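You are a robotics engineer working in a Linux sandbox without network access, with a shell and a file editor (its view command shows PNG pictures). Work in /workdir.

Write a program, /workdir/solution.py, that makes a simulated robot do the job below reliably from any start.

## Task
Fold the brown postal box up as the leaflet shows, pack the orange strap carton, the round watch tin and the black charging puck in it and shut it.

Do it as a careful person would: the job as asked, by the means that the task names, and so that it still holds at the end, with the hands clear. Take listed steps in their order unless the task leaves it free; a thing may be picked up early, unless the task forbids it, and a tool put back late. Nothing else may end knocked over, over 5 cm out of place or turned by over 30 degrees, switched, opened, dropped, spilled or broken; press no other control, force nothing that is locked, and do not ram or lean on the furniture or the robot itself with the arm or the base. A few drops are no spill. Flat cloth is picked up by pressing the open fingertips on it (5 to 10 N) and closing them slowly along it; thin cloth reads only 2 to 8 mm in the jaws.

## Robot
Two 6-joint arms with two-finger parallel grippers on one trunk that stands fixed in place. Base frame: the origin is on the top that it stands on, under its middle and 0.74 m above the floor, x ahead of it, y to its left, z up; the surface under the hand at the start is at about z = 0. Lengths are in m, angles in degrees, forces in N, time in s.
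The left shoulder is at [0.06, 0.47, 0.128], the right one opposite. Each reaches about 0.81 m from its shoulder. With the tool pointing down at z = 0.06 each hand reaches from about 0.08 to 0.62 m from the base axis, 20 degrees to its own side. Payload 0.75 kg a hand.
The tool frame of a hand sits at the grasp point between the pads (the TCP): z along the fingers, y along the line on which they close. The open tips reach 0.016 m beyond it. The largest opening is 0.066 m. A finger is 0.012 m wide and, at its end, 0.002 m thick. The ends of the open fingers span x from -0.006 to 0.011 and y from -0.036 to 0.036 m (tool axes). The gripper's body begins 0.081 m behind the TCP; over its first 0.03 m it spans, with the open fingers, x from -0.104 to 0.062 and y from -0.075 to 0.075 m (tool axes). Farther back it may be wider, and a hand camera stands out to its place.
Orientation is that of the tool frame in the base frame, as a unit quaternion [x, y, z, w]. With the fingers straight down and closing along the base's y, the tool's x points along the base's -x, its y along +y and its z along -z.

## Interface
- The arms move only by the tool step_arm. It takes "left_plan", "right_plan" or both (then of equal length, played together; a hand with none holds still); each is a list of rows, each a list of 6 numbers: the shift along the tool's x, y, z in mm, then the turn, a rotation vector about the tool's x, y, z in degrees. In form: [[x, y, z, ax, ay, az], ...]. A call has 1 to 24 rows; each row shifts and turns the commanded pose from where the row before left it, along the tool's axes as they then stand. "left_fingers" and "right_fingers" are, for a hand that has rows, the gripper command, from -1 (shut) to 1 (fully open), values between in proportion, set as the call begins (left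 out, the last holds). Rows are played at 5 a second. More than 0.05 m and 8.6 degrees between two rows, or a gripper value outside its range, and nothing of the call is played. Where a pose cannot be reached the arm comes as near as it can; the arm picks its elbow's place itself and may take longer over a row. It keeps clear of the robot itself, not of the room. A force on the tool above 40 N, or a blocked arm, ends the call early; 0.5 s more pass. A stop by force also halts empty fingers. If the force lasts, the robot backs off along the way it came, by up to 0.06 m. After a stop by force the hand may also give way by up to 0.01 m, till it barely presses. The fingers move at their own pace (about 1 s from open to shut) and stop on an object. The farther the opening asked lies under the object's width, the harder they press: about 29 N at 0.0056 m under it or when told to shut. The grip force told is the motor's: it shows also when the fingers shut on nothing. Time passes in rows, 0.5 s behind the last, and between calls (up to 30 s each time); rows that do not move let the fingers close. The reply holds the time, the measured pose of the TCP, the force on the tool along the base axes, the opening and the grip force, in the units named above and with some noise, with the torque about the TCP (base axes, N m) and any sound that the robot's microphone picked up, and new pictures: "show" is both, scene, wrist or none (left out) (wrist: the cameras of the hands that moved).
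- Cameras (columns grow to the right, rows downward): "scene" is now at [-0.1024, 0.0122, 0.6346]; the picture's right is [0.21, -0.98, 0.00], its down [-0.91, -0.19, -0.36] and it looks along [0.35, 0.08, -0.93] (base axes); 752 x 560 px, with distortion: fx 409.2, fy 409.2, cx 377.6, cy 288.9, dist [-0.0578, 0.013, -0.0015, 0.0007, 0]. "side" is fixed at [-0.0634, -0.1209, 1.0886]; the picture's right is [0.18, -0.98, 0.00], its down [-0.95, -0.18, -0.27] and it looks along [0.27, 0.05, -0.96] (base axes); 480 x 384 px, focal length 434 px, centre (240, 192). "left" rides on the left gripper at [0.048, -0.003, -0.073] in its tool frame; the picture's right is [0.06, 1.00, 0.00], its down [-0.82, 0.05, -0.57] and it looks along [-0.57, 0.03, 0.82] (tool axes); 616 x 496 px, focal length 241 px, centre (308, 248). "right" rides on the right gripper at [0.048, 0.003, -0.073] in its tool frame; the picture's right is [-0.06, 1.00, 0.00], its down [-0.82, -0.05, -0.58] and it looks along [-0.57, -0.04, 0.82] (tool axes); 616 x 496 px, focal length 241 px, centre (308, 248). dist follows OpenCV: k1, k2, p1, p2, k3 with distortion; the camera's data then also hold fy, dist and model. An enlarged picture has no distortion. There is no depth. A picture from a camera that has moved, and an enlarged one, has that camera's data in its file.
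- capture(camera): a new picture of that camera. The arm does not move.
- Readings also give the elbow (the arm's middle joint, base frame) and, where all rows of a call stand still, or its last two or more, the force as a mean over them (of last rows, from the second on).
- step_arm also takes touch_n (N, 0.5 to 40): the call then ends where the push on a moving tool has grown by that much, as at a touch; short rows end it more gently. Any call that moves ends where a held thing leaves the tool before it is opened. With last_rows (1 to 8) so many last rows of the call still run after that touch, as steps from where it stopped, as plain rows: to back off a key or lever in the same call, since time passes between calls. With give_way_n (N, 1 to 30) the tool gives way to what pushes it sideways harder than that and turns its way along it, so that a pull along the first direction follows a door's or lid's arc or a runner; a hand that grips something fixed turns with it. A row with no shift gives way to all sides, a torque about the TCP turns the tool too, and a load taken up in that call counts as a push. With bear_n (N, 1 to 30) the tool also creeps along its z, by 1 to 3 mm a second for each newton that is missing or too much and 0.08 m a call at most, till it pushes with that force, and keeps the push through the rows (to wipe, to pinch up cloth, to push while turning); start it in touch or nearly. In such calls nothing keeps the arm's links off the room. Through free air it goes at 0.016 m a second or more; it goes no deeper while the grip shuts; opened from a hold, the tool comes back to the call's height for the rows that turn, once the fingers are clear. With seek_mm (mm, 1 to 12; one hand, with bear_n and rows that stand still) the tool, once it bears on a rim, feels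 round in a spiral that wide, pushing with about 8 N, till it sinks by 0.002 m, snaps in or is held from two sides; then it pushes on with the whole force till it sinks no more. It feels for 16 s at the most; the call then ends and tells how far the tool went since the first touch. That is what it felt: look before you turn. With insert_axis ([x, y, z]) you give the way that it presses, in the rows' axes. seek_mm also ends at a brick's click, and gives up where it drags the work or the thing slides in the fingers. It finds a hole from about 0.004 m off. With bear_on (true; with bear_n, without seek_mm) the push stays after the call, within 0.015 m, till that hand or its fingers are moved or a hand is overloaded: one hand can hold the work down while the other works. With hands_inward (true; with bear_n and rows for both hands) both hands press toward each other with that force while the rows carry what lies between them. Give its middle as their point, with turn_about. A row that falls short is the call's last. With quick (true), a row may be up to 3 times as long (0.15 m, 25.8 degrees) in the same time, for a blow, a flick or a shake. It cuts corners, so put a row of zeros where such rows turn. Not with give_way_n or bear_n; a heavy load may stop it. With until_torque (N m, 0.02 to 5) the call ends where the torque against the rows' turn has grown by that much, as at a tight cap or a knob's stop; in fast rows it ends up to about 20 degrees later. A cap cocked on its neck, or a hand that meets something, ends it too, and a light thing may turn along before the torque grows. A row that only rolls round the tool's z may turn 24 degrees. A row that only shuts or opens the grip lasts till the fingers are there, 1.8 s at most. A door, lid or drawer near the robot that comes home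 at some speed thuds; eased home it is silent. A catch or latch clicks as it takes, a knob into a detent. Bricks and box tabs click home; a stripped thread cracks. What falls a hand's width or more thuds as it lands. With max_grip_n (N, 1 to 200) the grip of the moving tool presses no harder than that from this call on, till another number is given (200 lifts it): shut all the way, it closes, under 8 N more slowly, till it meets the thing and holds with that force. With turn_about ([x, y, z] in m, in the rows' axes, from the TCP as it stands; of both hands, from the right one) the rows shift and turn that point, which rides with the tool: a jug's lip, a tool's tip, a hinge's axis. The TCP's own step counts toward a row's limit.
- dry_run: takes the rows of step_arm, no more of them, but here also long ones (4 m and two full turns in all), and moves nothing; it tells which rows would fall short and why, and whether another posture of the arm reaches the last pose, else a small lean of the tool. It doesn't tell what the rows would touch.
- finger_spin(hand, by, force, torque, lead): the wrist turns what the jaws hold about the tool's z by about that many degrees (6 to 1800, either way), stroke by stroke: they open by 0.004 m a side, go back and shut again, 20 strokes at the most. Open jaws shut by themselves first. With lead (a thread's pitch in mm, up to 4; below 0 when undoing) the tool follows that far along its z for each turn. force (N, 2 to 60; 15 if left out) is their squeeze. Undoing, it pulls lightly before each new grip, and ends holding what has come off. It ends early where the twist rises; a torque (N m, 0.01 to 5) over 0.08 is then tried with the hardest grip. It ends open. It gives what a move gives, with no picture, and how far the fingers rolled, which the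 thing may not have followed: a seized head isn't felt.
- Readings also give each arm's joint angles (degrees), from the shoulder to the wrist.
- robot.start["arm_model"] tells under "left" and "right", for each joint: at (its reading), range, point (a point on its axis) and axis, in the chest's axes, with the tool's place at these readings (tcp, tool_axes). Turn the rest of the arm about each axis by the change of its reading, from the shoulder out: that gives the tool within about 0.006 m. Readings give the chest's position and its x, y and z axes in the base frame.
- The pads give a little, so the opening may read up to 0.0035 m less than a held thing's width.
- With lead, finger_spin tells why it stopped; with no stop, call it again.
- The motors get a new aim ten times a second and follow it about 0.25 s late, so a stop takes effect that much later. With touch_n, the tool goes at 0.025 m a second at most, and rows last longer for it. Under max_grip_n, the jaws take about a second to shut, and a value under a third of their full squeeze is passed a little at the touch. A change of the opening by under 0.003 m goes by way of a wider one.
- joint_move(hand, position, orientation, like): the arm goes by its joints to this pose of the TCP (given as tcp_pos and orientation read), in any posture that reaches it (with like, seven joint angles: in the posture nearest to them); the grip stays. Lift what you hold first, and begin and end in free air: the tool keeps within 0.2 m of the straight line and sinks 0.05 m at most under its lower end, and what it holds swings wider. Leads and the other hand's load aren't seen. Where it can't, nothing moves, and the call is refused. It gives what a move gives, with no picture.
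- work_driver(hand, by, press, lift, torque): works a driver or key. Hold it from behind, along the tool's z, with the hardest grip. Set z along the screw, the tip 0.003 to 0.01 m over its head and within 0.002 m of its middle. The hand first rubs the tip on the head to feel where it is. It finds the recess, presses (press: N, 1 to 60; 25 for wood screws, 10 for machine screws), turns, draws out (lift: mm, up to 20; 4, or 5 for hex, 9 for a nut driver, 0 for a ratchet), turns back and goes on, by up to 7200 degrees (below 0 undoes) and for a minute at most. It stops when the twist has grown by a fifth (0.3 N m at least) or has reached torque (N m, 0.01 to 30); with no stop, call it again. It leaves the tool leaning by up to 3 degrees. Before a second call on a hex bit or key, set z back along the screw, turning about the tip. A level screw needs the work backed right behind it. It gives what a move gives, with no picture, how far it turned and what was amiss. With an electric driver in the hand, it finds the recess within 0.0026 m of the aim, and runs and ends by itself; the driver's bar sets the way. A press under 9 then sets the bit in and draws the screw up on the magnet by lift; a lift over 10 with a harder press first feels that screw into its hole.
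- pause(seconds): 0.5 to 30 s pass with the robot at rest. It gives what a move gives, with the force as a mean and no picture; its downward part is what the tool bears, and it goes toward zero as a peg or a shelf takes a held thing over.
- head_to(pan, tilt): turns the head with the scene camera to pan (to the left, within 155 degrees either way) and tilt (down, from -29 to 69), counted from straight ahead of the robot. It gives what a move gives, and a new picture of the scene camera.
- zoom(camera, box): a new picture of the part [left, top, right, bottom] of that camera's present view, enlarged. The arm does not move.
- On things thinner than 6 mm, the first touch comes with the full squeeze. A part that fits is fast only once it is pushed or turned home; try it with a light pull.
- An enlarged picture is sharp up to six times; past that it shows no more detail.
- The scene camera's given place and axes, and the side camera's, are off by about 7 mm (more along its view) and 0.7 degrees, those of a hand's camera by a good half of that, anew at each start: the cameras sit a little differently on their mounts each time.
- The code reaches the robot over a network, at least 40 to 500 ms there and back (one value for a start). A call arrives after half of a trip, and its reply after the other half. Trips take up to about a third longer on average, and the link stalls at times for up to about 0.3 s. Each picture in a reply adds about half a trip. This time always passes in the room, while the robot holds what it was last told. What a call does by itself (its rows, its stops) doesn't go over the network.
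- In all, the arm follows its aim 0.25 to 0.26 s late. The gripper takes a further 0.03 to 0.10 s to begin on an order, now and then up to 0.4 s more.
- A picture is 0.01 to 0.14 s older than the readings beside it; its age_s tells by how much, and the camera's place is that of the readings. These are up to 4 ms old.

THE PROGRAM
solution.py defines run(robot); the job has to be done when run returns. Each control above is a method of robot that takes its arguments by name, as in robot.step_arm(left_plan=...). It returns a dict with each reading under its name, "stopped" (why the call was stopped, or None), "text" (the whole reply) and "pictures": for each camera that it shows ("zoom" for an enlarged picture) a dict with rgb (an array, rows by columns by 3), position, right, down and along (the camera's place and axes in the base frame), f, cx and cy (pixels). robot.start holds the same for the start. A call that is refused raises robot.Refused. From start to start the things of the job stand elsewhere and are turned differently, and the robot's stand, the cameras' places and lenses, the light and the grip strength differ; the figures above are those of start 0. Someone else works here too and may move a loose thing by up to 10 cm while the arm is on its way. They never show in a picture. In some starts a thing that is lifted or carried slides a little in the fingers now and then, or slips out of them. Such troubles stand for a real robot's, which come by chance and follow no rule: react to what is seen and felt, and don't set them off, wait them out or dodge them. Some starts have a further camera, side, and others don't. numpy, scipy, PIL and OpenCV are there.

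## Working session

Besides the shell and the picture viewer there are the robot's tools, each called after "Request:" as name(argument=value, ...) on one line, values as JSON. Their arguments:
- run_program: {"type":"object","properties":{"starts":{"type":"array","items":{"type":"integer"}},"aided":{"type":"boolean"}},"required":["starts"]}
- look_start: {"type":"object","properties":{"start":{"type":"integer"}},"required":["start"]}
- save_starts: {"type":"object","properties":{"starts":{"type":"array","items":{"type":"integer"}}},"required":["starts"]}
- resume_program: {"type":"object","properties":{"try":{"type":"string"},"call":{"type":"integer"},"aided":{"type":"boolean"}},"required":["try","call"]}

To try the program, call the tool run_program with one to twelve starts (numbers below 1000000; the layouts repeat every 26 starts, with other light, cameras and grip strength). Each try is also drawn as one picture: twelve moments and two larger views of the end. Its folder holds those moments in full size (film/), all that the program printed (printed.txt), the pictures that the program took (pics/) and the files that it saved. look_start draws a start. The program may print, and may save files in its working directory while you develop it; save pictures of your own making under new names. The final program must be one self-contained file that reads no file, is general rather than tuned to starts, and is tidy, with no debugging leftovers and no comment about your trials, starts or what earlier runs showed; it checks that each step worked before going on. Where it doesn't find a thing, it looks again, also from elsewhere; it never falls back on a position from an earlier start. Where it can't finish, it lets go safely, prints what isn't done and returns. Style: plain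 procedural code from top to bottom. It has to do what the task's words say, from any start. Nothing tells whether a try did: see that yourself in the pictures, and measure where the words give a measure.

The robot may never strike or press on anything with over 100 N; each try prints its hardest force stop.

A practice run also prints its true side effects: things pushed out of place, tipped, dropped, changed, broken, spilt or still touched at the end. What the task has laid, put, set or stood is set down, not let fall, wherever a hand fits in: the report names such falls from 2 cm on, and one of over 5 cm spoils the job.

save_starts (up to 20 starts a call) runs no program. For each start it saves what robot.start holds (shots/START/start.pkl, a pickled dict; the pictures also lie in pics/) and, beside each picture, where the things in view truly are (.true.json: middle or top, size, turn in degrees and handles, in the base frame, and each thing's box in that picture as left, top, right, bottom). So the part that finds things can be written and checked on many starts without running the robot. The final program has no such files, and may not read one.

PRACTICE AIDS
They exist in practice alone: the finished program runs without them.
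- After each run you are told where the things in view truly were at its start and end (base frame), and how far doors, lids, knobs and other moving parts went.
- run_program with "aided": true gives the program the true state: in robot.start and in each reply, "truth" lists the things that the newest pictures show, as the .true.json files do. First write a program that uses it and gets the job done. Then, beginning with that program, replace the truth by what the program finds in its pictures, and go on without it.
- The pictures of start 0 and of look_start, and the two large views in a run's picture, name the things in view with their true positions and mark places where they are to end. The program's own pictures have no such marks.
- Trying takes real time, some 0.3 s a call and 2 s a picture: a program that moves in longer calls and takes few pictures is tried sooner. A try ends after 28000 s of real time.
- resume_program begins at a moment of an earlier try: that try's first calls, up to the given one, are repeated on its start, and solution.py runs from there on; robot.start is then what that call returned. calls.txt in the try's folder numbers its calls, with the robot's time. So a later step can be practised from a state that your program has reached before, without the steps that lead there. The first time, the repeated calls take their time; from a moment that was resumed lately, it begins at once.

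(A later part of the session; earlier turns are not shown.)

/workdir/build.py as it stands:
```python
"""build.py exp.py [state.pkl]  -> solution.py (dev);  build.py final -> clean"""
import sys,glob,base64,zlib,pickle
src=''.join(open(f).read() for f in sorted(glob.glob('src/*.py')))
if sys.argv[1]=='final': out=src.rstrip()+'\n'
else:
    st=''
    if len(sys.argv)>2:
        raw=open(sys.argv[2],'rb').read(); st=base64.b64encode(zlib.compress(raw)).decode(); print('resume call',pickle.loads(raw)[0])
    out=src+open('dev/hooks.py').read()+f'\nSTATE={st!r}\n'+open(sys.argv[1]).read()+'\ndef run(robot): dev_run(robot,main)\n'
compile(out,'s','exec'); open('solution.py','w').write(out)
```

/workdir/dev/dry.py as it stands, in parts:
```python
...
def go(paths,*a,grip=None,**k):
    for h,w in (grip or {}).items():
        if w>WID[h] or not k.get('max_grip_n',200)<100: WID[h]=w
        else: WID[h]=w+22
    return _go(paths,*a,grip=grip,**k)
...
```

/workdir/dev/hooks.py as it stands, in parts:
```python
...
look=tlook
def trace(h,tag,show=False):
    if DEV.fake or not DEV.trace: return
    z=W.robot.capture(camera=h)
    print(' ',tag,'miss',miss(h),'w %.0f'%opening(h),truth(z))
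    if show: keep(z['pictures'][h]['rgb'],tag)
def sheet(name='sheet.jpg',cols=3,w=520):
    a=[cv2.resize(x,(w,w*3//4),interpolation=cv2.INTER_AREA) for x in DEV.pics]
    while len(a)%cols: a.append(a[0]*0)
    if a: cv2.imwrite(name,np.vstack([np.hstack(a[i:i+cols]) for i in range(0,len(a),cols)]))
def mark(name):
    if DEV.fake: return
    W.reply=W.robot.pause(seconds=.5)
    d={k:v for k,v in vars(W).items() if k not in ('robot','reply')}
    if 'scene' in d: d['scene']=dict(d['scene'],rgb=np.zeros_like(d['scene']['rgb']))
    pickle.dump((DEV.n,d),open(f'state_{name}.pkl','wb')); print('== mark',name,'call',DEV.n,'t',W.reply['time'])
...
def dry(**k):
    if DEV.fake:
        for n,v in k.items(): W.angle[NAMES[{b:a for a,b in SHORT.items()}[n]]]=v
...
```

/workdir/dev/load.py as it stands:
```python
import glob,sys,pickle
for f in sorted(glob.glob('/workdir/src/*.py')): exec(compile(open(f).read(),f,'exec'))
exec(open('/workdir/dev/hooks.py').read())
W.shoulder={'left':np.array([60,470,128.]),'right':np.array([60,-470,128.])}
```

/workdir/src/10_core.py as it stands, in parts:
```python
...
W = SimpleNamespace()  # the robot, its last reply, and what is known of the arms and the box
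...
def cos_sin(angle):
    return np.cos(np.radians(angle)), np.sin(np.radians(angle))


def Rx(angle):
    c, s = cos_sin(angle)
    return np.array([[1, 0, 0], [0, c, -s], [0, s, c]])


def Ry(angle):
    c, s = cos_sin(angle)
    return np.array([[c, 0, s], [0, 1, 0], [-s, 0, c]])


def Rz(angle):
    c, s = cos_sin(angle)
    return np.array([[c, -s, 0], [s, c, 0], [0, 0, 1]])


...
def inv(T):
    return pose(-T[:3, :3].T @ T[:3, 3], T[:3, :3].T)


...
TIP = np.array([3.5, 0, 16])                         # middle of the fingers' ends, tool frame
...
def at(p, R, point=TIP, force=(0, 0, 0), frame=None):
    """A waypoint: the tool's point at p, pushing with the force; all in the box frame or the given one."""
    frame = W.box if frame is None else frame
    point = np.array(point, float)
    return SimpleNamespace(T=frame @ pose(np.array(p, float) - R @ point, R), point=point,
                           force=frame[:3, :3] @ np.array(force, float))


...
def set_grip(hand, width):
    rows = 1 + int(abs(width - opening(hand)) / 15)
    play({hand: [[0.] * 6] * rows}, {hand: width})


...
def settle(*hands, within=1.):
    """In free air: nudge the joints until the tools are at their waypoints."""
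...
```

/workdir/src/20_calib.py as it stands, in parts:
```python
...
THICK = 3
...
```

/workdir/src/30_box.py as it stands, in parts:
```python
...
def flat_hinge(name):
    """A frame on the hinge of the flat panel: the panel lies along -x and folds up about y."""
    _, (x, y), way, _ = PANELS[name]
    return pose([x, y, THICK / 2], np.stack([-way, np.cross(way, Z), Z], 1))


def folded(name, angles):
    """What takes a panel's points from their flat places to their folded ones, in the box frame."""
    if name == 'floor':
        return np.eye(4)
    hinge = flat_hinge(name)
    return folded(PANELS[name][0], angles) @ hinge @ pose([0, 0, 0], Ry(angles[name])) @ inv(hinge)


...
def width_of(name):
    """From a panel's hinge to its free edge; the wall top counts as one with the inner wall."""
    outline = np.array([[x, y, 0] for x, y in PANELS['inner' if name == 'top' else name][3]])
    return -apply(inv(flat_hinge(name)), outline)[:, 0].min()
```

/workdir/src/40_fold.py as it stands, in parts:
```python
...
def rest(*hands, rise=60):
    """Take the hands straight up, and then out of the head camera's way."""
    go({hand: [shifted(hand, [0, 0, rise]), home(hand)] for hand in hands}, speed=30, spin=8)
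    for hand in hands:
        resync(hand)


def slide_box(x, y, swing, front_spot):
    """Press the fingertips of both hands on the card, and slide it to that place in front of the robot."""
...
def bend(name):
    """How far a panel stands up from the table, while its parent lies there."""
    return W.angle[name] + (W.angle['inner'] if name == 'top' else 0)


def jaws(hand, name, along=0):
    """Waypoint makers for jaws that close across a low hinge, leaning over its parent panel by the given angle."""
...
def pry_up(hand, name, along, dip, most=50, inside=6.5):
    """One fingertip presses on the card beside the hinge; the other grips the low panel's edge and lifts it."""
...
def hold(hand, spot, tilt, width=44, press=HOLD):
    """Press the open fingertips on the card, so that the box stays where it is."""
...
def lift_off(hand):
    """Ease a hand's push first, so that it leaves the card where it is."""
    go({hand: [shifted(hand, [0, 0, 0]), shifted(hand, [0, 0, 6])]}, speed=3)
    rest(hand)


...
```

View /workdir/runs/043_start0/film.png

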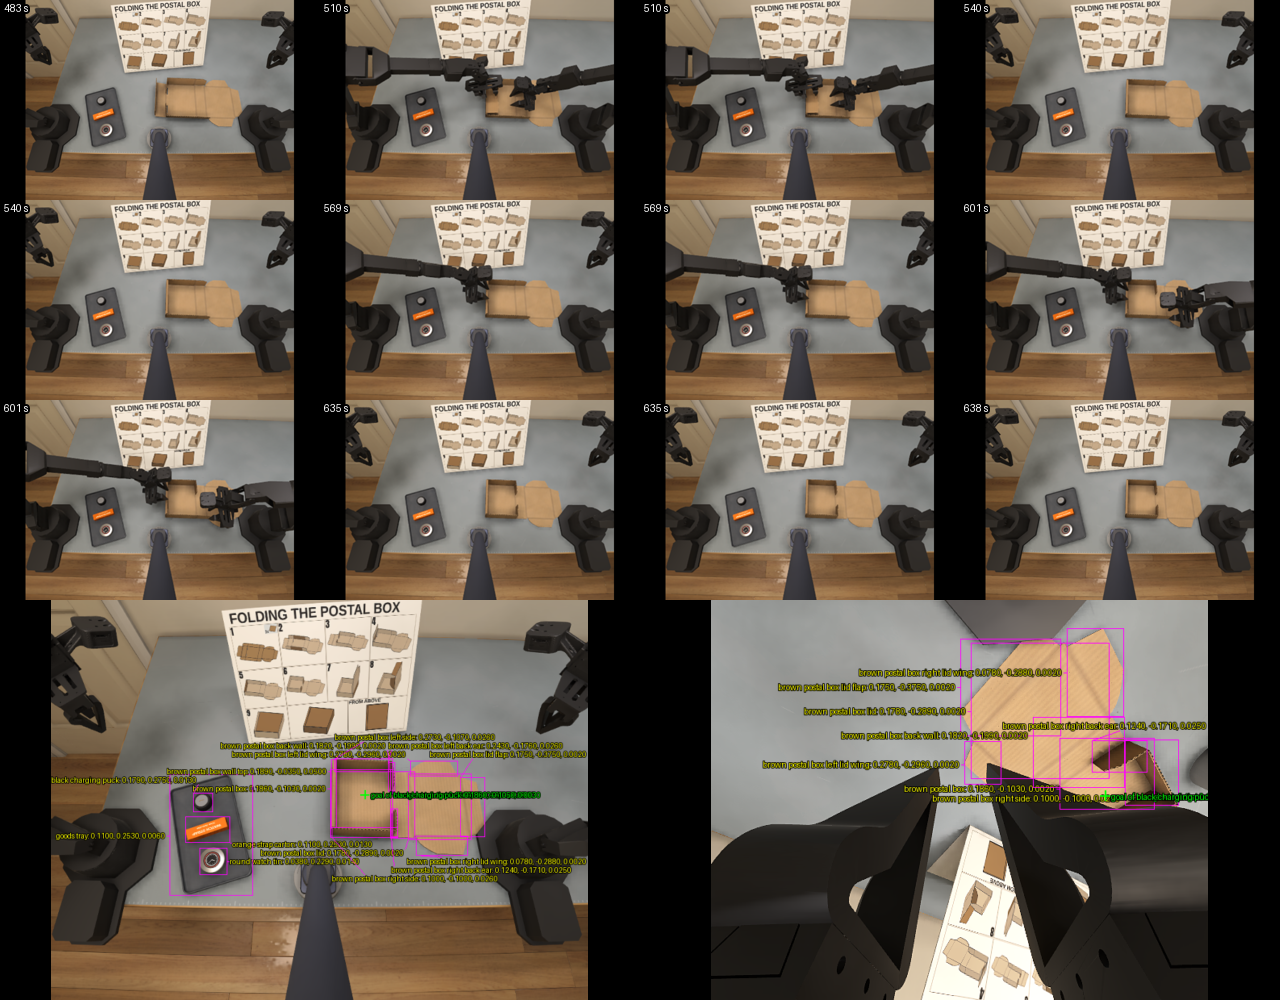

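```bash
cd /workdir; cat src/20_calib.py; sed -n '/^STATE=/,$p' runs/031_start0/solution.py | cut -c1-200 | tail -n +2; echo ------; sed -n '/^STATE=/,$p' runs/033_start0/solution.py | cut -c1-200 | tail -n +2
```

```text
# ---------------------------------------------------------------- cameras

def camera_pose(picture):
    u, _, v = np.linalg.svd(np.stack([picture['right'], picture['down'], picture['along']], 1))
    return pose(np.array(picture['position']) * 1000, u @ v)


def pixels(picture, points):
    """Pixels of points that are given in the camera's frame."""
    depth = np.maximum(points[..., 2], 1)
    x, y = points[..., 0] / depth, points[..., 1] / depth
    if picture.get('dist') is not None:
        k1, k2, p1, p2, k3 = picture['dist']
        r = np.minimum(x * x + y * y, 3)
        gain = 1 + r * (k1 + r * (k2 + r * k3))
        x, y = x * gain + 2 * p1 * x * y + p2 * (r + 2 * x * x), y * gain + p1 * (r + 2 * y * y) + 2 * p2 * x * y
    return np.stack([picture['cx'] + picture['f'] * x, picture['cy'] + picture['f'] * y], -1)


def sample(image, uv):
    return map_coordinates(image, [uv[..., 1], uv[..., 0]], order=1, mode='nearest')


def in_view(picture, points, margin=5):
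    uv, (height, width) = pixels(picture, points), picture['rgb'].shape[:2]
    return (points[..., 2] > 25) & (uv.min(-1) > margin) & (uv[..., 0] < width - margin) & (uv[..., 1] < height - margin)


def edge_normals(picture, T, points, along, outward):
    """Pixels of points on edges, and there the edges' outward normals in the picture."""
    uv = pixels(picture, apply(T, points))
    tangent = pixels(picture, apply(T, points + along * .5)) - uv
    normal = tangent[:, ::-1] * [1, -1] / (np.linalg.norm(tangent, axis=1)[:, None] + 1e-9)
    return uv, normal * np.sign((normal * (pixels(picture, apply(T, points + outward * .5)) - uv)).sum(1))[:, None]


def strongest(steps, slope, allowed, least):
    """For each row of slopes the place of its best peak, and whether there is one."""
    score = slope * allowed * np.exp(-.5 * (steps / steps[-1] / 1.2) ** 2)
    i, k = np.arange(len(score)), np.clip(score.argmax(1), 1, len(steps) - 2)
    before, peak, after = slope[i, k - 1], slope[i, k], slope[i, k + 1]
    place = steps[k] + .25 * (before - after) / np.minimum(before - 2 * peak + after, -1e-6)
    return place, (score[i, k] > least) & (peak >= before) & (peak >= after)


def top_view(picture, camera, xs, ys, height):
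    """The picture laid onto the level plane at that height; rows run along x, columns along y."""
    grid = np.stack([*np.meshgrid(xs, ys, indexing='ij'), np.full((len(xs), len(ys)), height)], -1)
    uv = pixels(picture, apply(inv(camera), grid)).astype(np.float32)
    return cv2.remap(picture['rgb'], uv[..., 0], uv[..., 1], cv2.INTER_LINEAR).astype(np.float32)


# ---------------------------------------------------------------- the flat blank, and calibration on it

HALF_OUTLINE = [
    [(0, -172.3), (30.2, -172.3), (31.7, -175.3), (64, -175.3), (65.5, -172.3), (80.6, -172.3), (84, -126.5), (84, -119.7)],
    [(89.7, -127.9), (122.6, -127.9), (132.6, -108.2), (132.6, -68.3)], [(134.3, -68.3), (134.3, 68.3)],
    [(132.5, 68.3), (132.5, 104.4), (122.5, 124), (89.7, 124)],
    [(88, 128.3), (93, 131.5), (100, 138), (108, 147.5), (115, 158), (121.6, 170.2), (121.6, 230.1), (82, 244.6),
     (82, 252.6), (77, 252.6), (65.1, 291.6), (0, 291.6)]]
SLOT = [(29.3, -67.1), (29.3, -62.4), (66, -62.4), (66, -67.1), (29.3, -67.1)]
FINGER_EDGES = [(8.7, 16), (-1.6, 16), (-6.7, -14)]  # x, z round the end of a finger's inner face
THICK = 3


def points_along(line, gap):
    """Points on a polyline, away from its corners, and its direction at each."""
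    points, along = [], []
    for a, b in zip(np.array(line, float), np.array(line[1:], float)):
        length = np.linalg.norm(b - a)
        count = int(max(1, (length - 3) // gap)) if length >= 7 else 0
        points += [a + (b - a) / length * (1.5 + (k + .5) / count * (length - 3)) for k in range(count)]
        along += [(b - a) / length] * count
    return np.array(points), np.array(along)


def fit_blank(picture, T, reaches):
    """The flat blank's pose in the camera's frame, from the guess T; and the edge points that agree with it."""
    points, along = map(np.vstack, zip(*[points_along(line, 4) for line in HALF_OUTLINE + [SLOT]]))
    points = np.c_[np.vstack([points, points * [-1, 1]]), np.full(2 * len(points), THICK)]
    along = np.c_[np.vstack([along, along * [1, -1]]), np.zeros(len(points))]
    rgb = picture['rgb'].astype(float)
    warmth, light = gaussian_filter(rgb[..., 0] - rgb[..., 2], .6), rgb.mean(2)
    for reach in reaches:
        uv, normal = edge_normals(picture, T, points, along, np.cross(along, Z))
        seen = in_view(picture, apply(T, points))
        if seen.sum() < 30:
            return T, 0, 0
        steps = np.arange(-reach - 5, reach + 5.1, .5)
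        lines = uv[:, None] + normal[:, None] * steps[:, None]
        warm, bright = sample(warmth, lines), sample(light, lines)
        card = max(np.percentile(warm[seen], 80), 1)
        on_card = warm[:, 4:-16] > .6 * card
        no_finger = bright[:, 20:] > .4 * np.percentile(bright[seen], 70)
        place, found = strongest(steps[10:-10], warm[:, 8:-12] - warm[:, 12:-8], on_card & no_finger, .2 * card)
        found &= seen
        hits = (uv + normal * place[:, None])[found]

        def misfit(x):
            across = ((pixels(picture, apply(twist(x) @ T, points[found])) - hits) * normal[found]).sum(1)
            return np.r_[across, x[:3] * .004 * reach, x[3:] * .01 * reach]
        fit = least_squares(misfit, np.zeros(6), loss='cauchy', f_scale=max(.4, reach / 6))
        T = twist(fit.x) @ T
    return T, int((abs(fit.fun[:-6]) < .7).sum()), int(found.sum())


def find_blank(picture):
    """The flat blank's pose in the base frame as the head camera shows it, or None."""
    cell, camera = 4, camera_pose(picture)
    xs, ys = np.arange(-250, 700, cell), np.arange(-560, 560, cell)
    view = top_view(picture, camera, xs, ys, THICK)
    warmth = np.clip((view[..., 0] - view[..., 2]) / (view.sum(2) + 40), 0, .2)
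    half = np.vstack(HALF_OUTLINE)
    outline = np.c_[np.vstack([half, half[::-1] * [-1, 1]]), np.zeros(2 * len(half))]
    best = (-np.inf, None)
    for yaw in range(0, 360, 3):
        shape = np.zeros((161, 161), np.uint8)
        cv2.fillPoly(shape, [np.round((outline @ Rz(yaw).T)[:, 1::-1] / cell + 80).astype(np.int32)], 1)
        rim = cv2.dilate(shape, np.ones((9, 9))) - shape
        score = cv2.matchTemplate(warmth, (shape / shape.sum() - rim / rim.sum()).astype(np.float32), cv2.TM_CCORR)
        i, j = np.unravel_index(score.argmax(), score.shape)
        best = max(best, (score[i, j], flat_pose(xs[i + 80], ys[j + 80], yaw)), key=lambda b: b[0])
    seen, agree, _ = fit_blank(picture, inv(camera) @ best[1], (10, 6, 3, 3))
    return on_table(camera, seen) if agree >= 150 else None


def on_table(camera, seen):
    """A pose seen by the camera, moved along the line of sight onto the table."""
    middle = camera @ seen
    ray = apply(middle, [0, 0, THICK]) - camera[:3, 3]
    x, y, _ = camera[:3, 3] + ray * (THICK - camera[2, 3]) / ray[2]
    return flat_pose(x, y, yaw_of(middle))


def fit_mount(pictures, mount):
    """Where a hand's camera sits on its tool, from the open fingers' edges in its pictures."""
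    line, along = points_along(FINGER_EDGES, 1.5)
    points = np.array([[x, s * OPEN / 2, z] for s in (-1, 1) for x, z in line])
    along = np.array([[x, 0, z] for s in (-1, 1) for x, z in along])
    inward = np.array([[0, -s, 0] for s in (-1, 1) for _ in line])
    picture, light = pictures[0], gaussian_filter(np.mean([p['rgb'].mean(2) for p in pictures], 0), .6)
    shift = np.zeros(6)
    for reach in (30, 15, 8, 4, 3):
        uv, normal = edge_normals(picture, inv(mount @ twist(shift)), points, along, inward)
        steps = np.arange(-reach - 5, reach + 5.1, .5)
        bright = sample(light, uv[:, None] + normal[:, None] * steps[:, None])
        dark = bright[:, 4:-16] < .5 * np.percentile(bright, 90)
        place, found = strongest(steps[10:-10], bright[:, 12:-8] - bright[:, 8:-12], dark, 12)
        hits = (uv + normal * place[:, None])[found]

        def misfit(x):
            across = ((pixels(picture, apply(inv(mount @ twist(x)), points[found])) - hits) * normal[found]).sum(1)
            return np.r_[across, x[:3] * .02, x[3:] * 1.5]
        shift = least_squares(misfit, shift, loss='soft_l1', f_scale=.4).x
    return mount @ twist(shift)


def fit_arms(views, box):
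    """The joints' offsets, the cameras' turn about the fingertips and the blank's pose that explain the views."""
    def mount(hand, x):
        return pose(TIP) @ twist(np.r_[x[6:9], x[9:12]]) @ pose(-TIP) @ W.arm[hand].mount

    def misfit(x):
        errors, own = [], {hand: x[3 + 12 * i:15 + 12 * i] for i, hand in enumerate(HANDS)}
        for hand, q, seen in views:
            by_joints = forward(hand, q + own[hand][:6])
            by_camera = box @ flat_pose(*x[:3]) @ inv(seen) @ inv(mount(hand, own[hand]))
            errors.append(np.r_[apply(by_joints, TIP) - apply(by_camera, TIP),
                                4 * rotvec(by_joints[:3, :3] @ by_camera[:3, :3].T)])
        prior = [1, 1, 1, .3, .3, .3, 3, 3, 3, 2, 2, 2]
        return np.r_[np.ravel(errors), x[:3] * [.1, .1, 1], x[3:] * np.tile(prior, 2)]
    fit = least_squares(misfit, np.zeros(27), loss='soft_l1', f_scale=1)
    for i, hand in enumerate(HANDS):
        own = fit.x[3 + 12 * i:15 + 12 * i]
        W.arm[hand].offset, W.arm[hand].mount = own[:6], mount(hand, own)
        W.arm[hand].goal.T = forward(hand, W.arm[hand].q + own[:6])
    return box @ flat_pose(*fit.x[:3]), np.sqrt(np.mean(fit.fun[:-27] ** 2))


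def look_for_blank():
    """Find the flat blank with the head camera, turning the head if need be; leaves the head looking ahead."""
    for pan in (0, 0, 25, -25):
        W.reply = W.robot.head_to(pan=pan, tilt=68)
        box = find_blank(W.reply['pictures']['scene'])
        if box is not None:
            if pan:
                W.reply = W.robot.head_to(pan=0, tilt=68)
            return box
    raise Failed('the flat box was not found')


def calibrate():
    """Both hands look at the flat blank from several poses; that fixes the arms' and the cameras' errors."""
    looks = [(190, 120, 150, 60, 10, 0), (150, 110, 100, 100, 25, 45), (200, 100, 80, 75, 40, 0),
             (210, 120, 100, 60, 25, -45), (170, 130, 120, 110, 5, -30), (180, 90, 70, 85, 20, 10)]
    for _ in range(3):
        W.box = look_for_blank()
        middle = apply(W.box, [0, 40, 0])[1]
        views, pictures = [], {hand: [] for hand in HANDS}
        for x, y, z, azimuth, tilt, roll in looks:
            go({hand: [at([x, middle + s * y, z], aim(-s * azimuth, tilt, s * roll), frame=np.eye(4))]
                for hand, s in zip(HANDS, (1, -1))}, speed=30, spin=7, grip={hand: OPEN for hand in HANDS}, wait=1)
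            for hand in HANDS:
                picture = W.robot.capture(camera=hand)['pictures'][hand]
                pictures[hand].append(picture)
                W.arm[hand].mount = inv(read_pose(W.reply, hand)) @ camera_pose(picture)
                guess = inv(true_pose(hand) @ W.arm[hand].mount) @ W.box
                seen, agree, found = fit_blank(picture, guess, (40, 30, 20, 12, 6, 3, 3))
                if agree > max(70, .8 * found):
                    views.append((hand, read_joints(W.reply, hand), seen))
        go({hand: [shifted(hand, [0, 0, 50]), home(hand)] for hand in HANDS}, speed=35, spin=7)
        for hand in HANDS:
            W.arm[hand].mount = fit_mount(pictures[hand], W.arm[hand].mount)
        picture = W.robot.capture(camera='scene')['pictures']['scene']
        seen, agree, _ = fit_blank(picture, inv(camera_pose(picture)) @ W.box, (6, 3, 3))
        moved = np.linalg.norm(on_table(camera_pose(picture), seen) - W.box)
        if min(sum(view[0] == hand for view in views) for hand in HANDS) < 4 or agree < 150 or moved > 5:
            continue
        W.box, error = fit_arms(views, W.box)
        if error < 1.2:
            W.scene, W.head = picture, W.box @ inv(seen)
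            return
    raise Failed('the arms could not be calibrated on the flat box')

def raise_it(h,name,k,along=0,enough=22,**kw):
    for dip in (4.5,5.3,4,4.5):
        if bend(name)>enough: break
        pry_up(h,name,along,dip,**kw); dry(**{k:24}); look('pry',False)
def main(robot):
    look('start',False)
    h=W.back
    for s,x,sw,k in ((-1,135,0,'L'),(1,188,-3,'R')):
        slide_box(x,-82,sw,-145)
        DEV.trace=False
        raise_it(h,('side',s),k,-30*(s>0))
        crease(h,('side',s),138,-35*(s>0)); dry(**{k:82}); look('crease')
        DEV.trace=True; mark('side'+k)
    hold(W.back,(0,40))
    for s in (-1,1): push_ear(W.front,('front ear',s),140)
    rest(*HANDS); dry(Lf=84,Rf=84); look('ears')
    mark('ears')
    raise_it(h,'inner','I',0,17,most=42,inside=4.5)
    mark('inner')
    roll_front(); rest(*HANDS); look('rolled')
    mark('front')

def run(robot): dev_run(robot,main)
------
def raise_it(h,name,k,along=0,enough=22,**kw):
    for dip in (4.5,5.3,4,4.5):
        if bend(name)>enough: break
        pry_up(h,name,along,dip,**kw); dry(**{k:30}); look('pry',False)
def main(robot):
    h=W.back
    hold(W.back,(0,130),25)
    for s in (-1,1): twist_ear(W.front,('front ear',s),148)
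    rest(*HANDS); dry(Lf=84,Rf=84); look('ears')
    mark('ears')
    DEV.trace=False
    raise_it(h,'inner','I',0,27,most=42,inside=4.5)
    DEV.trace=True
    mark('inner')
    roll_front(); rest(*HANDS); look('rolled')
    mark('front')

def run(robot): dev_run(robot,main)
```

```bash
cd /workdir; cat >> src/40_fold.py <<'EOF'


def pinch(name, angles, radius, along, slant, roll=0, pull=0):
    """A waypoint with a panel flat between the jaws, which come in along its hinge, slanted toward its free edge."""
    frame = W.box @ folded(name, W.angle | angles) @ flat_hinge(name)
    lid = W.box @ folded('lid', W.angle | angles)
    up = np.sign(along)
    return at([-radius, along, 0], Rx(90 * up) @ Rz(180) @ Ry(-slant) @ Rz(roll), TIP, frame[:3, :3].T @ lid[:3, 1] * pull, frame)


def by_flap(back, flap, radius=17, pull=2):
    return pinch('flap', {'back': back, 'lid': 0, 'flap': flap}, radius, -W.side * .01, 65, 0, pull)


def raise_back():
    """Take the lid by its raised end and carry it up, till the back wall stands against the ears."""
    hand = W.back
    _, middle = jaws(hand, 'flap')
    c, s = cos_sin(70 - bend('flap'))
    outer, inner = -width_of('flap') * s - 8, -15 * s / c + 10
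    aside = (outer + inner) / 2
    go({hand: [middle(90, -20, aside), middle(45, -20, aside)]}, speed=30, grip={hand: inner - outer})
    settle(hand, within=2)
    hold(W.front, (0, 0, THICK), 28)
    go({hand: [middle(15, -20, aside)]}, speed=8)
    go({hand: [middle(17, -20, 0, -6 * Z)]}, speed=4, grip={hand: 0}, wait=3)
    trace(hand, 'gripped', True)
    go({hand: [by_flap(back, max(0, 70 - .85 * back)) for back in range(0, 93, 7)]}, speed=12, wait=20)
    trace(hand, 'up', True)
    go({hand: [by_flap(back, -3) for back in (84, 76, 68, 60)]}, speed=12)
    set_grip(hand, 40)
    go({hand: [by_flap(60, -3, 80, 0)]})
    W.angle.update(back=52, flap=0)


def twist_wing(side, angle):
    """Take a wing of the raised lid by its corner, and turn it far over about its hinge."""
    hand, name = W.back, ('wing', side)

    def astride(a, off=0):
        return pinch(name, {name: a}, 19 + .57 * off, -side * (13 + .82 * off), 35, 180)
    now = W.angle[name]
    go({hand: [astride(now, 90), astride(now, 45)]}, speed=25, spin=8, grip={hand: 44})
    settle(hand, within=2)
    go({hand: [astride(now)]}, speed=12)
    set_grip(hand, 0)
    trace(hand, 'wing gripped', True)
    go({hand: [astride(a) for a in np.linspace(now, angle, 12)]}, spin=6, wait=22)
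    trace(hand, 'wing over', True)
    go({hand: [astride(a) for a in np.linspace(angle, 86, 5)]}, spin=8)
    set_grip(hand, 24)
    go({hand: [astride(86, 90)]})
    W.angle[name] = 84


def twist_flap(angle):
    """Take the flap and turn it in; the lid dips meanwhile, as the wrist cannot lean far enough."""
    hand, back, rests = W.back, W.angle['back'] + W.angle['lid'] * .73, .645 * (angle - 10)
    go({hand: [by_flap(back, 15, 110, 0), by_flap(back, 15, 60, 0)]}, speed=25, spin=8, grip={hand: 50})
    settle(hand, within=2)
    go({hand: [by_flap(back, 15, 17, 0)]}, speed=12)
    set_grip(hand, 0)
    low = 135 - angle
    go({hand: [by_flap(*v) for v in np.linspace((back, 15), (low, angle), 12)]}, speed=10, wait=22)
    trace(hand, 'flap over', True)
    go({hand: [by_flap(*v) for v in np.linspace((low, angle), (135 - rests, rests), 6)]}, speed=10, wait=12)
    trace(hand, 'flap up', True)
    go({hand: [by_flap(*v) for v in np.linspace((135 - rests, rests), (42, rests), 4)]}, speed=10)
    set_grip(hand, 30)
    go({hand: [by_flap(42, rests, 80, 0)]})
    W.angle.update(back=38, flap=rests)
EOF
cat > exp.py <<'EOF'
def raise_it(h,name,k,along=0,enough=20,**kw):
    for dip in (2.9,4.5,5.3):
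        if bend(name)>enough: break
        pry_up(h,name,along,dip,**kw); W.angle[name]=25; dry(**{k:25}); look('pry '+k,False)
def main(robot):
    W.angle.update(front=90,top=90,inner=90)
    slide_box(158,10,0,-15)
    mark('slid')
    raise_it(W.back,'flap','flap')
    mark('flap')
    raise_back(); rest(W.back); lift_off(W.front); look('back'); mark('back')
    hold(W.front,(0,0,THICK),28)
    for s in (-1,1): twist_wing(s,140)
    twist_flap(120)
    rest(W.back); lift_off(W.front); look('wings'); mark('wings')
EOF
python3 - <<'EOF'
exec(open('/workdir/dev/load.py').read())
print(flat_hinge(('wing',1))[:3],flat_hinge('flap')[:3])
EOF
python3 dev/dry.py runs/043_start0/state_ears.pkl
```

```text
[[ -1.    0.    0.   81.7]
 [ -0.   -1.    0.  200. ]
 [ -0.    0.    1.    1.5]] [[ -0.    1.    0.    0. ]
 [ -1.    0.    0.  252.6]
 [ -0.    0.    1.    1.5]]
l slide_box:29 < main:7 {'hands': 16} [-76, 38, 73, -7, 50, 20]
r slide_box:29 < main:7 {'hands': 17} [54, -14, 149, 17, 32, -47]
l slide_box:31 < main:7 {'hands': 16} [-76, 39, 73, -7, 49, 20]
r slide_box:31 < main:7 {'hands': 17} [54, -11, 150, 19, 28, -50]
r slide_box:36 < main:7 {'hands': 17} [70, 4, 132, 11, 28, -28]
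l slide_box:41 < main:7 {'hands': 17} [-75, 19, 106, -8, 35, 20]
r slide_box:41 < main:7 {'hands': 17} [70, 3, 131, 10, 29, -28]
r rest:14 < slide_box:42 < main:7 {'hands': 17} [23, -32, 116, -2, 96, -20]
r rest:14 < pry_up:85 < raise_it:4 {'jump': -15} [23, -32, 116, -2, 96, -20]
r raise_back:268 < main:11 {'jump': -23, 'base': 21} [85, -30, 161, -45, 35, 124]
l hold:117 < raise_back:270 < main:11 {'card': 7} [-75, 19, 112, -19, 21, 31]
r raise_back:274 < main:11 {'jump': -26} [65, 20, 69, 21, 101, 70]
l lift_off:170 < main:11 {'card': 7} [-75, 18, 112, -18, 22, 30]
l hold:117 < main:12 {'card': 7} [-75, 19, 112, -19, 21, 31]
r twist_wing:289 < main:13 {'leaf': -44} [129, -13, 134, -57, 69, -11]
r twist_wing:291 < main:13 {'leaf': -34} [121, -8, 136, -62, 60, -9]
r twist_wing:294 < main:13 {'leaf': -28, 'card': 5} [66, -3, 118, 30, 68, 6]
r twist_wing:296 < main:13 {'card': 5} [89, -3, 111, -4, 69, -2]
r twist_flap:310 < main:14 {'card': 0} [63, 26, 100, 3, 104, 74]
r twist_flap:312 < main:14 {'lim': -7, 'hands': 11, 'card': 0} [68, 34, 62, 10, 133, 85]
r twist_flap:314 < main:14 {'lim': -7, 'hands': 12} [61, 12, 96, 10, 103, 68]
r rest:14 < main:15 {'lim': 0} [23, -32, 116, -2, 96, -20]
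l lift_off:170 < main:15 {'card': 7} [-75, 18, 112, -18, 22, 30]
time 207.6
```

```bash
cd /workdir; sed -i 's/radius, -W.side \* .01, 65, 0, pull)/radius, W.side * .01, 65, 0, pull)/; s/-side \* (13 + .82 \* off), 35, 180)/-side * (13 + .82 * off), 35)/' src/40_fold.py
python3 - <<'EOF'
exec(open('/workdir/dev/load.py').read())
n,d=pickle.load(open('runs/043_start0/state_ears.pkl','rb')); vars(W).update(d)
_,m=jaws(W.back,'flap'); print((inv(W.box)@m(17,-20).T)[:3].round(2)); print((inv(W.box)@by_flap(0,70).T)[:3].round(2))
EOF
python3 dev/dry.py runs/043_start0/state_ears.pkl | grep -v slide_box
```

```text
[[  0.9   0.   -0.4   3.6]
 [ -0.1  -0.9  -0.3 263.9]
 [ -0.4   0.3  -0.8  32.5]]
[[ -0.9  -0.   -0.4   9.9]
 [  0.1   0.9  -0.3 262.9]
 [  0.4  -0.3  -0.8  29.7]]
r rest:14 < pry_up:85 < raise_it:4 {'jump': -15} [23, -32, 116, -2, 96, -20]
r raise_back:268 < main:11 {'jump': -23, 'base': 21} [85, -30, 161, -45, 35, 124]
l hold:117 < raise_back:270 < main:11 {'card': 7} [-75, 19, 112, -19, 21, 31]
l lift_off:170 < main:11 {'card': 7} [-75, 18, 112, -18, 22, 30]
l hold:117 < main:12 {'card': 7} [-75, 19, 112, -19, 21, 31]
r twist_wing:289 < main:13 {'lim': 1, 'leaf': 8} [128, -14, 135, -57, 69, 168]
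r twist_wing:291 < main:13 {'lim': 0} [120, -10, 137, -62, 60, 170]
r twist_wing:294 < main:13 {'lim': -6, 'jump': -359, 'card': 4} [66, -4, 119, 30, 68, -174]
r twist_wing:296 < main:13 {'lim': -6, 'jump': -359, 'card': 4} [89, -4, 112, -4, 69, 178]
r twist_wing:298 < main:13 {'lim': -3} [89, -8, 99, -4, 86, 178]
r twist_flap:305 < main:14 {'lim': -1, 'jump': -354} [89, -30, 128, -30, 62, -75]
r twist_flap:310 < main:14 {'card': 1} [89, 20, 111, -27, 94, -91]
r twist_flap:312 < main:14 {'hands': 11, 'card': 1} [89, 26, 75, -32, 120, -104]
r twist_flap:314 < main:14 {'hands': 12} [89, 4, 108, -27, 91, -90]
l lift_off:170 < main:15 {'card': 7} [-75, 18, 112, -18, 22, 30]
time 218.0
```

```bash
cd /workdir; python3 - <<'EOF'
s=open('src/40_fold.py').read()
s=s.replace("radius, W.side * .01, 65, 0, pull)","radius, W.side * .01, 65, 180, pull)")
a=s.index("    def astride(a, off=0):"); b=s.index("def twist_flap")
s=s[:a]+'''    def astride(a, slant, off=0):
        c, s = cos_sin(slant)
        return pinch(name, {name: a}, 25 + (off - 10) * s, -side * (21 + (off - 10) * c), slant, 180)
    now = W.angle[name]
    go({hand: [astride(now, 8, 90), astride(now, 8, 45)]}, speed=25, spin=8, grip={hand: 44})
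    settle(hand, within=2)
    go({hand: [astride(now, 8)]}, speed=12)
    set_grip(hand, 0)
    trace(hand, 'wing gripped', True)
    go({hand: [astride(a, 8) for a in np.linspace(now, 80, 6)]}, wait=5)
    go({hand: [astride(65, 8), astride(50, 8)]})
    set_grip(hand, 9)
    go({hand: [astride(50, 32)]})
    set_grip(hand, 0)
    go({hand: [astride(a, 32) for a in np.linspace(50, angle, 8)]}, wait=22)
    trace(hand, 'wing over', True)
    go({hand: [astride(a, 32) for a in np.linspace(angle, 86, 5)]}, spin=8)
    set_grip(hand, 24)
    go({hand: [astride(86, 32, 90)]})
    W.angle[name] = 84


'''+s[b:]
s=s.replace("hold(W.front, (0, 0, THICK), 28)","hold(W.front, (-30 * W.side, 4, THICK), 28)")
open('src/40_fold.py','w').write(s)
EOF
sed -i 's/hold(W.front,(0,0,THICK),28)/hold(W.front,(-30*W.side,4,THICK),28)/; s/slide_box(158,10,0,-15)/slide_box(158,12,0,-20)/' exp.py
python3 dev/dry.py runs/043_start0/state_ears.pkl
```

```text
r rest:14 < pry_up:85 < raise_it:4 {'jump': -15} [23, -32, 116, -2, 96, -20]
r raise_back:268 < main:11 {'jump': -23, 'base': 23} [85, -30, 161, -45, 35, 125]
l hold:117 < raise_back:270 < main:11 {'card': 4} [-70, 20, 110, -22, 23, 38]
r rest:14 < main:11 {'jump': -17} [23, -32, 116, -2, 96, -20]
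l lift_off:170 < main:11 {'card': 4} [-70, 20, 109, -22, 24, 37]
l hold:117 < main:12 {'card': 4} [-70, 20, 110, -22, 23, 38]
r twist_wing:300 < main:13 {'card': 5} [66, -5, 119, 30, 65, 7]
r twist_wing:302 < main:13 {'card': 5} [89, -4, 113, -4, 66, -2]
r twist_flap:316 < main:14 {'card': 1} [88, 20, 110, -28, 94, 88]
r twist_flap:318 < main:14 {'lim': 6, 'card': 1} [89, 27, 74, -32, 120, 74]
r twist_flap:320 < main:14 {'lim': 6} [88, 4, 107, -28, 92, 89]
r rest:14 < main:15 {'jump': -16} [23, -32, 116, -2, 96, -20]
l lift_off:170 < main:15 {'card': 4} [-70, 20, 109, -22, 24, 37]
time 224.20000000000002
```

```bash
cd /workdir; sed -i 's/4, THICK), 28)/4, THICK), 23)/' src/40_fold.py; sed -i 's/4,THICK),28)/4,THICK),23)/' exp.py; python3 dev/dry.py runs/043_start0/state_ears.pkl | grep -v jump; python3 build.py exp.py runs/043_start0/state_ears.pkl
```

```text
r twist_wing:300 < main:13 {'card': 5} [66, -5, 119, 30, 65, 7]
r twist_wing:302 < main:13 {'card': 5} [89, -4, 113, -4, 66, -2]
r twist_flap:316 < main:14 {'card': 1} [88, 20, 110, -28, 94, 88]
r twist_flap:318 < main:14 {'lim': 6, 'card': 1} [89, 27, 74, -32, 120, 74]
r twist_flap:320 < main:14 {'lim': 6} [88, 4, 107, -28, 92, 89]
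time 224.20000000000002
resume call 405
```

Request:
resume_program(try="043_start0", call=405, aided=true)

```text
start 0: the program ran to its end; ended at 909 s after 162 calls; force stops 0; side effects: none; picture: runs/044_start0/film.png
truly, at the start (base frame, m): brown postal box middle [0.195, -0.045, 0.002], turned 164.0 degrees; orange strap carton middle [0.11, 0.253, 0.013], turned 111.0 degrees; brown postal box inside top [0.195, -0.047, 0.003], turned 164.0 degrees; round watch tin middle [0.038, 0.229, 0.014], turned 108.0 degrees; black charging puck middle [0.179, 0.275, 0.013], turned 108.0 degrees; brown postal box left lid wing middle [0.239, -0.254, 0.002], turned to 0.0 degrees (shut 90.0, open 0.0); goods tray middle [0.11, 0.253, 0.006], turned 108.0 degrees; brown postal box lid flap middle [0.12, -0.307, 0.002], turned to 0.0 degrees (shut 90.0, open 0.0); brown postal box left back ear middle [0.275, -0.167, 0.002], turned to 0.0 degrees (shut 90.0, open 0.0); brown postal box inner wall middle [0.236, 0.099, 0.002], turned to 0.0 degrees (shut 90.0, open 0.0); brown postal box lid middle [0.144, -0.224, 0.002], turned to 0.0 degrees (shut 90.0, open 0.0); brown postal box wall top middle [0.229, 0.073, 0.002], turned to -0.0 degrees (shut 90.0, open 0.0); brown postal box front wall middle [0.221, 0.047, 0.002], turned to -0.0 degrees (shut 90.0, open 0.0); brown postal box left front ear middle [0.328, 0.018, 0.002], turned to -0.0 degrees (shut 90.0, open 0.0); brown postal box right front ear middle [0.116, 0.079, 0.002], turned to -0.0 degrees (shut 90.0, open 0.0); postal box leaflet middle [0.464, -0.016, 0.133], turned -83.0 degrees
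truly, at the end (base frame, m): brown postal box middle [0.168, 0.007, 0.002], turned -180.0 degrees; orange strap carton middle [0.11, 0.253, 0.013], turned 111.0 degrees; brown postal box inside top [0.168, 0.006, 0.003], turned -180.0 degrees; round watch tin middle [0.038, 0.229, 0.014], turned 108.0 degrees; black charging puck middle [0.179, 0.275, 0.013], turned 108.0 degrees; brown postal box lid flap middle [0.169, -0.217, 0.112], turned to 68.4 degrees (shut 90.0, open 0.0); brown postal box left lid wing middle [0.254, -0.156, 0.075], turned to 80.5 degrees (shut 90.0, open 0.0); brown postal box lid middle [0.169, -0.164, 0.058], turned to 4.3 degrees (shut 90.0, open 0.0); goods tray middle [0.11, 0.253, 0.006], turned 108.0 degrees; brown postal box right lid wing middle [0.084, -0.157, 0.075], turned to 80.8 degrees (shut 90.0, open 0.0); brown postal box wall top middle [0.167, 0.076, 0.05], turned to 88.7 degrees (shut 90.0, open 0.0); brown postal box front wall middle [0.167, 0.079, 0.026], turned to 89.4 degrees (shut 90.0, open 0.0); brown postal box back wall middle [0.168, -0.086, 0.013], turned to 27.2 degrees (shut 90.0, open 0.0); brown postal box inner wall middle [0.167, 0.072, 0.026], turned to 90.5 degrees (shut 90.0, open 0.0); brown postal box left back ear middle [0.228, -0.062, 0.026], turned to 85.6 degrees (shut 90.0, open 0.0); brown postal box right back ear middle [0.109, -0.063, 0.026], turned to 86.3 degrees (shut 90.0, open 0.0)
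truly, parts that move: brown postal box left lid wing turns from 90 (shut) to 0 (open) degrees: 0 at the start, 0 to 138.9 on the way, 80.5 at the end; brown postal box lid flap turns from 90 (shut) to 0 (open) degrees: 0 at the start, -20.7 to 118.5 on the way, 68.4 at the end; brown postal box left back ear turns from 90 (shut) to 0 (open) degrees: 0 at the start, -1.9 to 146.9 on the way, 85.6 at the end; brown postal box inner wall turns from 90 (shut) to 0 (open) degrees: 0 at the start, 0 to 101.6 on the way, 90.5 at the end; brown postal box lid turns from 90 (shut) to 0 (open) degrees: 0 at the start, -0.1 to 14.6 on the way, 4.3 at the end; brown postal box wall top turns from 90 (shut) to 0 (open) degrees: -0 at the start, -0 to 88.7 on the way, 88.7 at the end; brown postal box front wall turns from 90 (shut) to 0 (open) degrees: -0 at the start, -0 to 89.6 on the way, 89.4 at the end; brown postal box left front ear turns from 90 (shut) to 0 (open) degrees: -0 at the start, -0 to 89.6 on the way, 89.6 at the end
LOOK  659.6 box 164,-0,179 moved -6,12,-1 Lf=90 Rf=90 Lb=85 F=89 T=89 I=90 
LOOK  678.1 box 160,9,179 moved -2,3,-1 Lf=90 Rf=90 Lb=85 F=89 T=89 I=90 
== mark slid call 438 t 680.2
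   lean a 3.0 phi 13.5 Fz 12.5 in [3.2 1.4 1.9] out [-23.5   8.3] w 27.4 g 1.5 dbox -0,4,-0 I=90 flap=3
LOOK pry flap 702.7 box 160,8,179 moved -0,1,-0 Lf=90 Rf=90 Lb=85 Rb=86 F=89 T=89 I=90 flap=3 
   lean a 22.3 phi 14.2 Fz 24.3 in [5.8 1.  1.3] out [-37.8  12.4] w 45.0 g 11.1 dbox 0,0,-0 I=90 flap=22
   lean a 35.2 phi 25.2 Fz 25.6 in [5.6 0.8 2.1] out [-34.2  20.8] w 43.9 g 8.2 dbox 0,0,-0 I=90 flap=35
   lean a 46.4 phi 34.7 Fz 28.8 in [6.  0.9 2.4] out [-29.2  26.8] w 42.8 g 5.1 dbox 0,0,-0 I=90 flap=46
   lean a 62.5 phi 49.0 Fz 29.6 in [6.5 0.9 2.9] out [-20.5  33.8] w 41.0 g 2.6 dbox 0,0,-0 I=90 flap=62
LOOK pry flap 736.0 box 160,9,179 moved 0,-1,-0 Lf=90 Rf=90 Lb=85 Rb=86 F=89 T=89 I=90 flap=34 
== mark flap call 482 t 738.1
  gripped miss [1.  2.6 0. ] w 2 dbox 0,0,-0 L=90 R=90 Lb=85 Rb=86 F=89 T=89 I=90 flap=69
  up miss [ 4.8 -1.2 -0.9] w 2 dbox -1,-0,1 L=90 R=90 Lb=89 Rb=89 F=89 T=89 I=90 B=83 lid=12 flap=-3
LOOK back 782.0 box 161,9,180 moved -1,-0,1 Lf=90 Rf=90 Lb=86 Rb=86 F=89 T=89 I=90 B=38 lid=4 flap=9 
== mark back call 508 t 784.3
  wing gripped miss [ 1.1 -0.4 -2. ] w 2 dbox 0,0,-0 L=90 R=90 Lf=90 Lb=86 Rb=86 F=89 T=89 I=90 B=37 lid=4
  wing over miss [ 0.3  1.8 -2.5] w 2 dbox 0,0,-0 L=90 R=90 Lb=86 Rb=86 F=89 T=89 I=90 B=37 lid=3 flap=-16 Lw=139
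  wing gripped miss [ 0.1 -0.6 -1.1] w 2 dbox 0,0,-0 L=90 R=90 Rf=90 Lb=86 Rb=86 F=89 T=89 I=90 B=39 lid=4
  wing over miss [ 0.4  1.4 -2.1] w 2 dbox 0,0,-0 L=90 R=90 Lb=86 Rb=86 F=89 T=89 I=90 B=36 lid=6 flap=-20 Rw=139
  flap over miss [-0.4  0.8  0.4] w 2 dbox -1,-0,0 L=90 Lb=86 Rb=86 F=89 T=89 I=90 B=13 lid=4 flap=118 Lw=81 Rw=81
  flap up miss [ 0.7 -1.  -0.2] w 2 dbox -1,-0,0 L=90 R=90 Lb=87 Rb=88 F=89 T=89 I=90 B=59 lid=7 flap=68 Rw=81
LOOK wings 907.0 box 162,9,180 moved -1,-0,0 Lf=90 Rf=90 Lb=86 Rb=86 F=89 T=89 I=90 B=27 lid=4 flap=68 Lw=80 Rw=81 
== mark wings call 567 t 909.0
```

```bash
cd /workdir; python3 -c "
import cv2; a=cv2.imread('runs/044_start0/sheet.jpg'); print(a.shape); cv2.imwrite('v/a.jpg',cv2.resize(a,None,fx=.75,fy=.75,interpolation=cv2.INTER_AREA))"
```

```text
(1560, 1560, 3)
```

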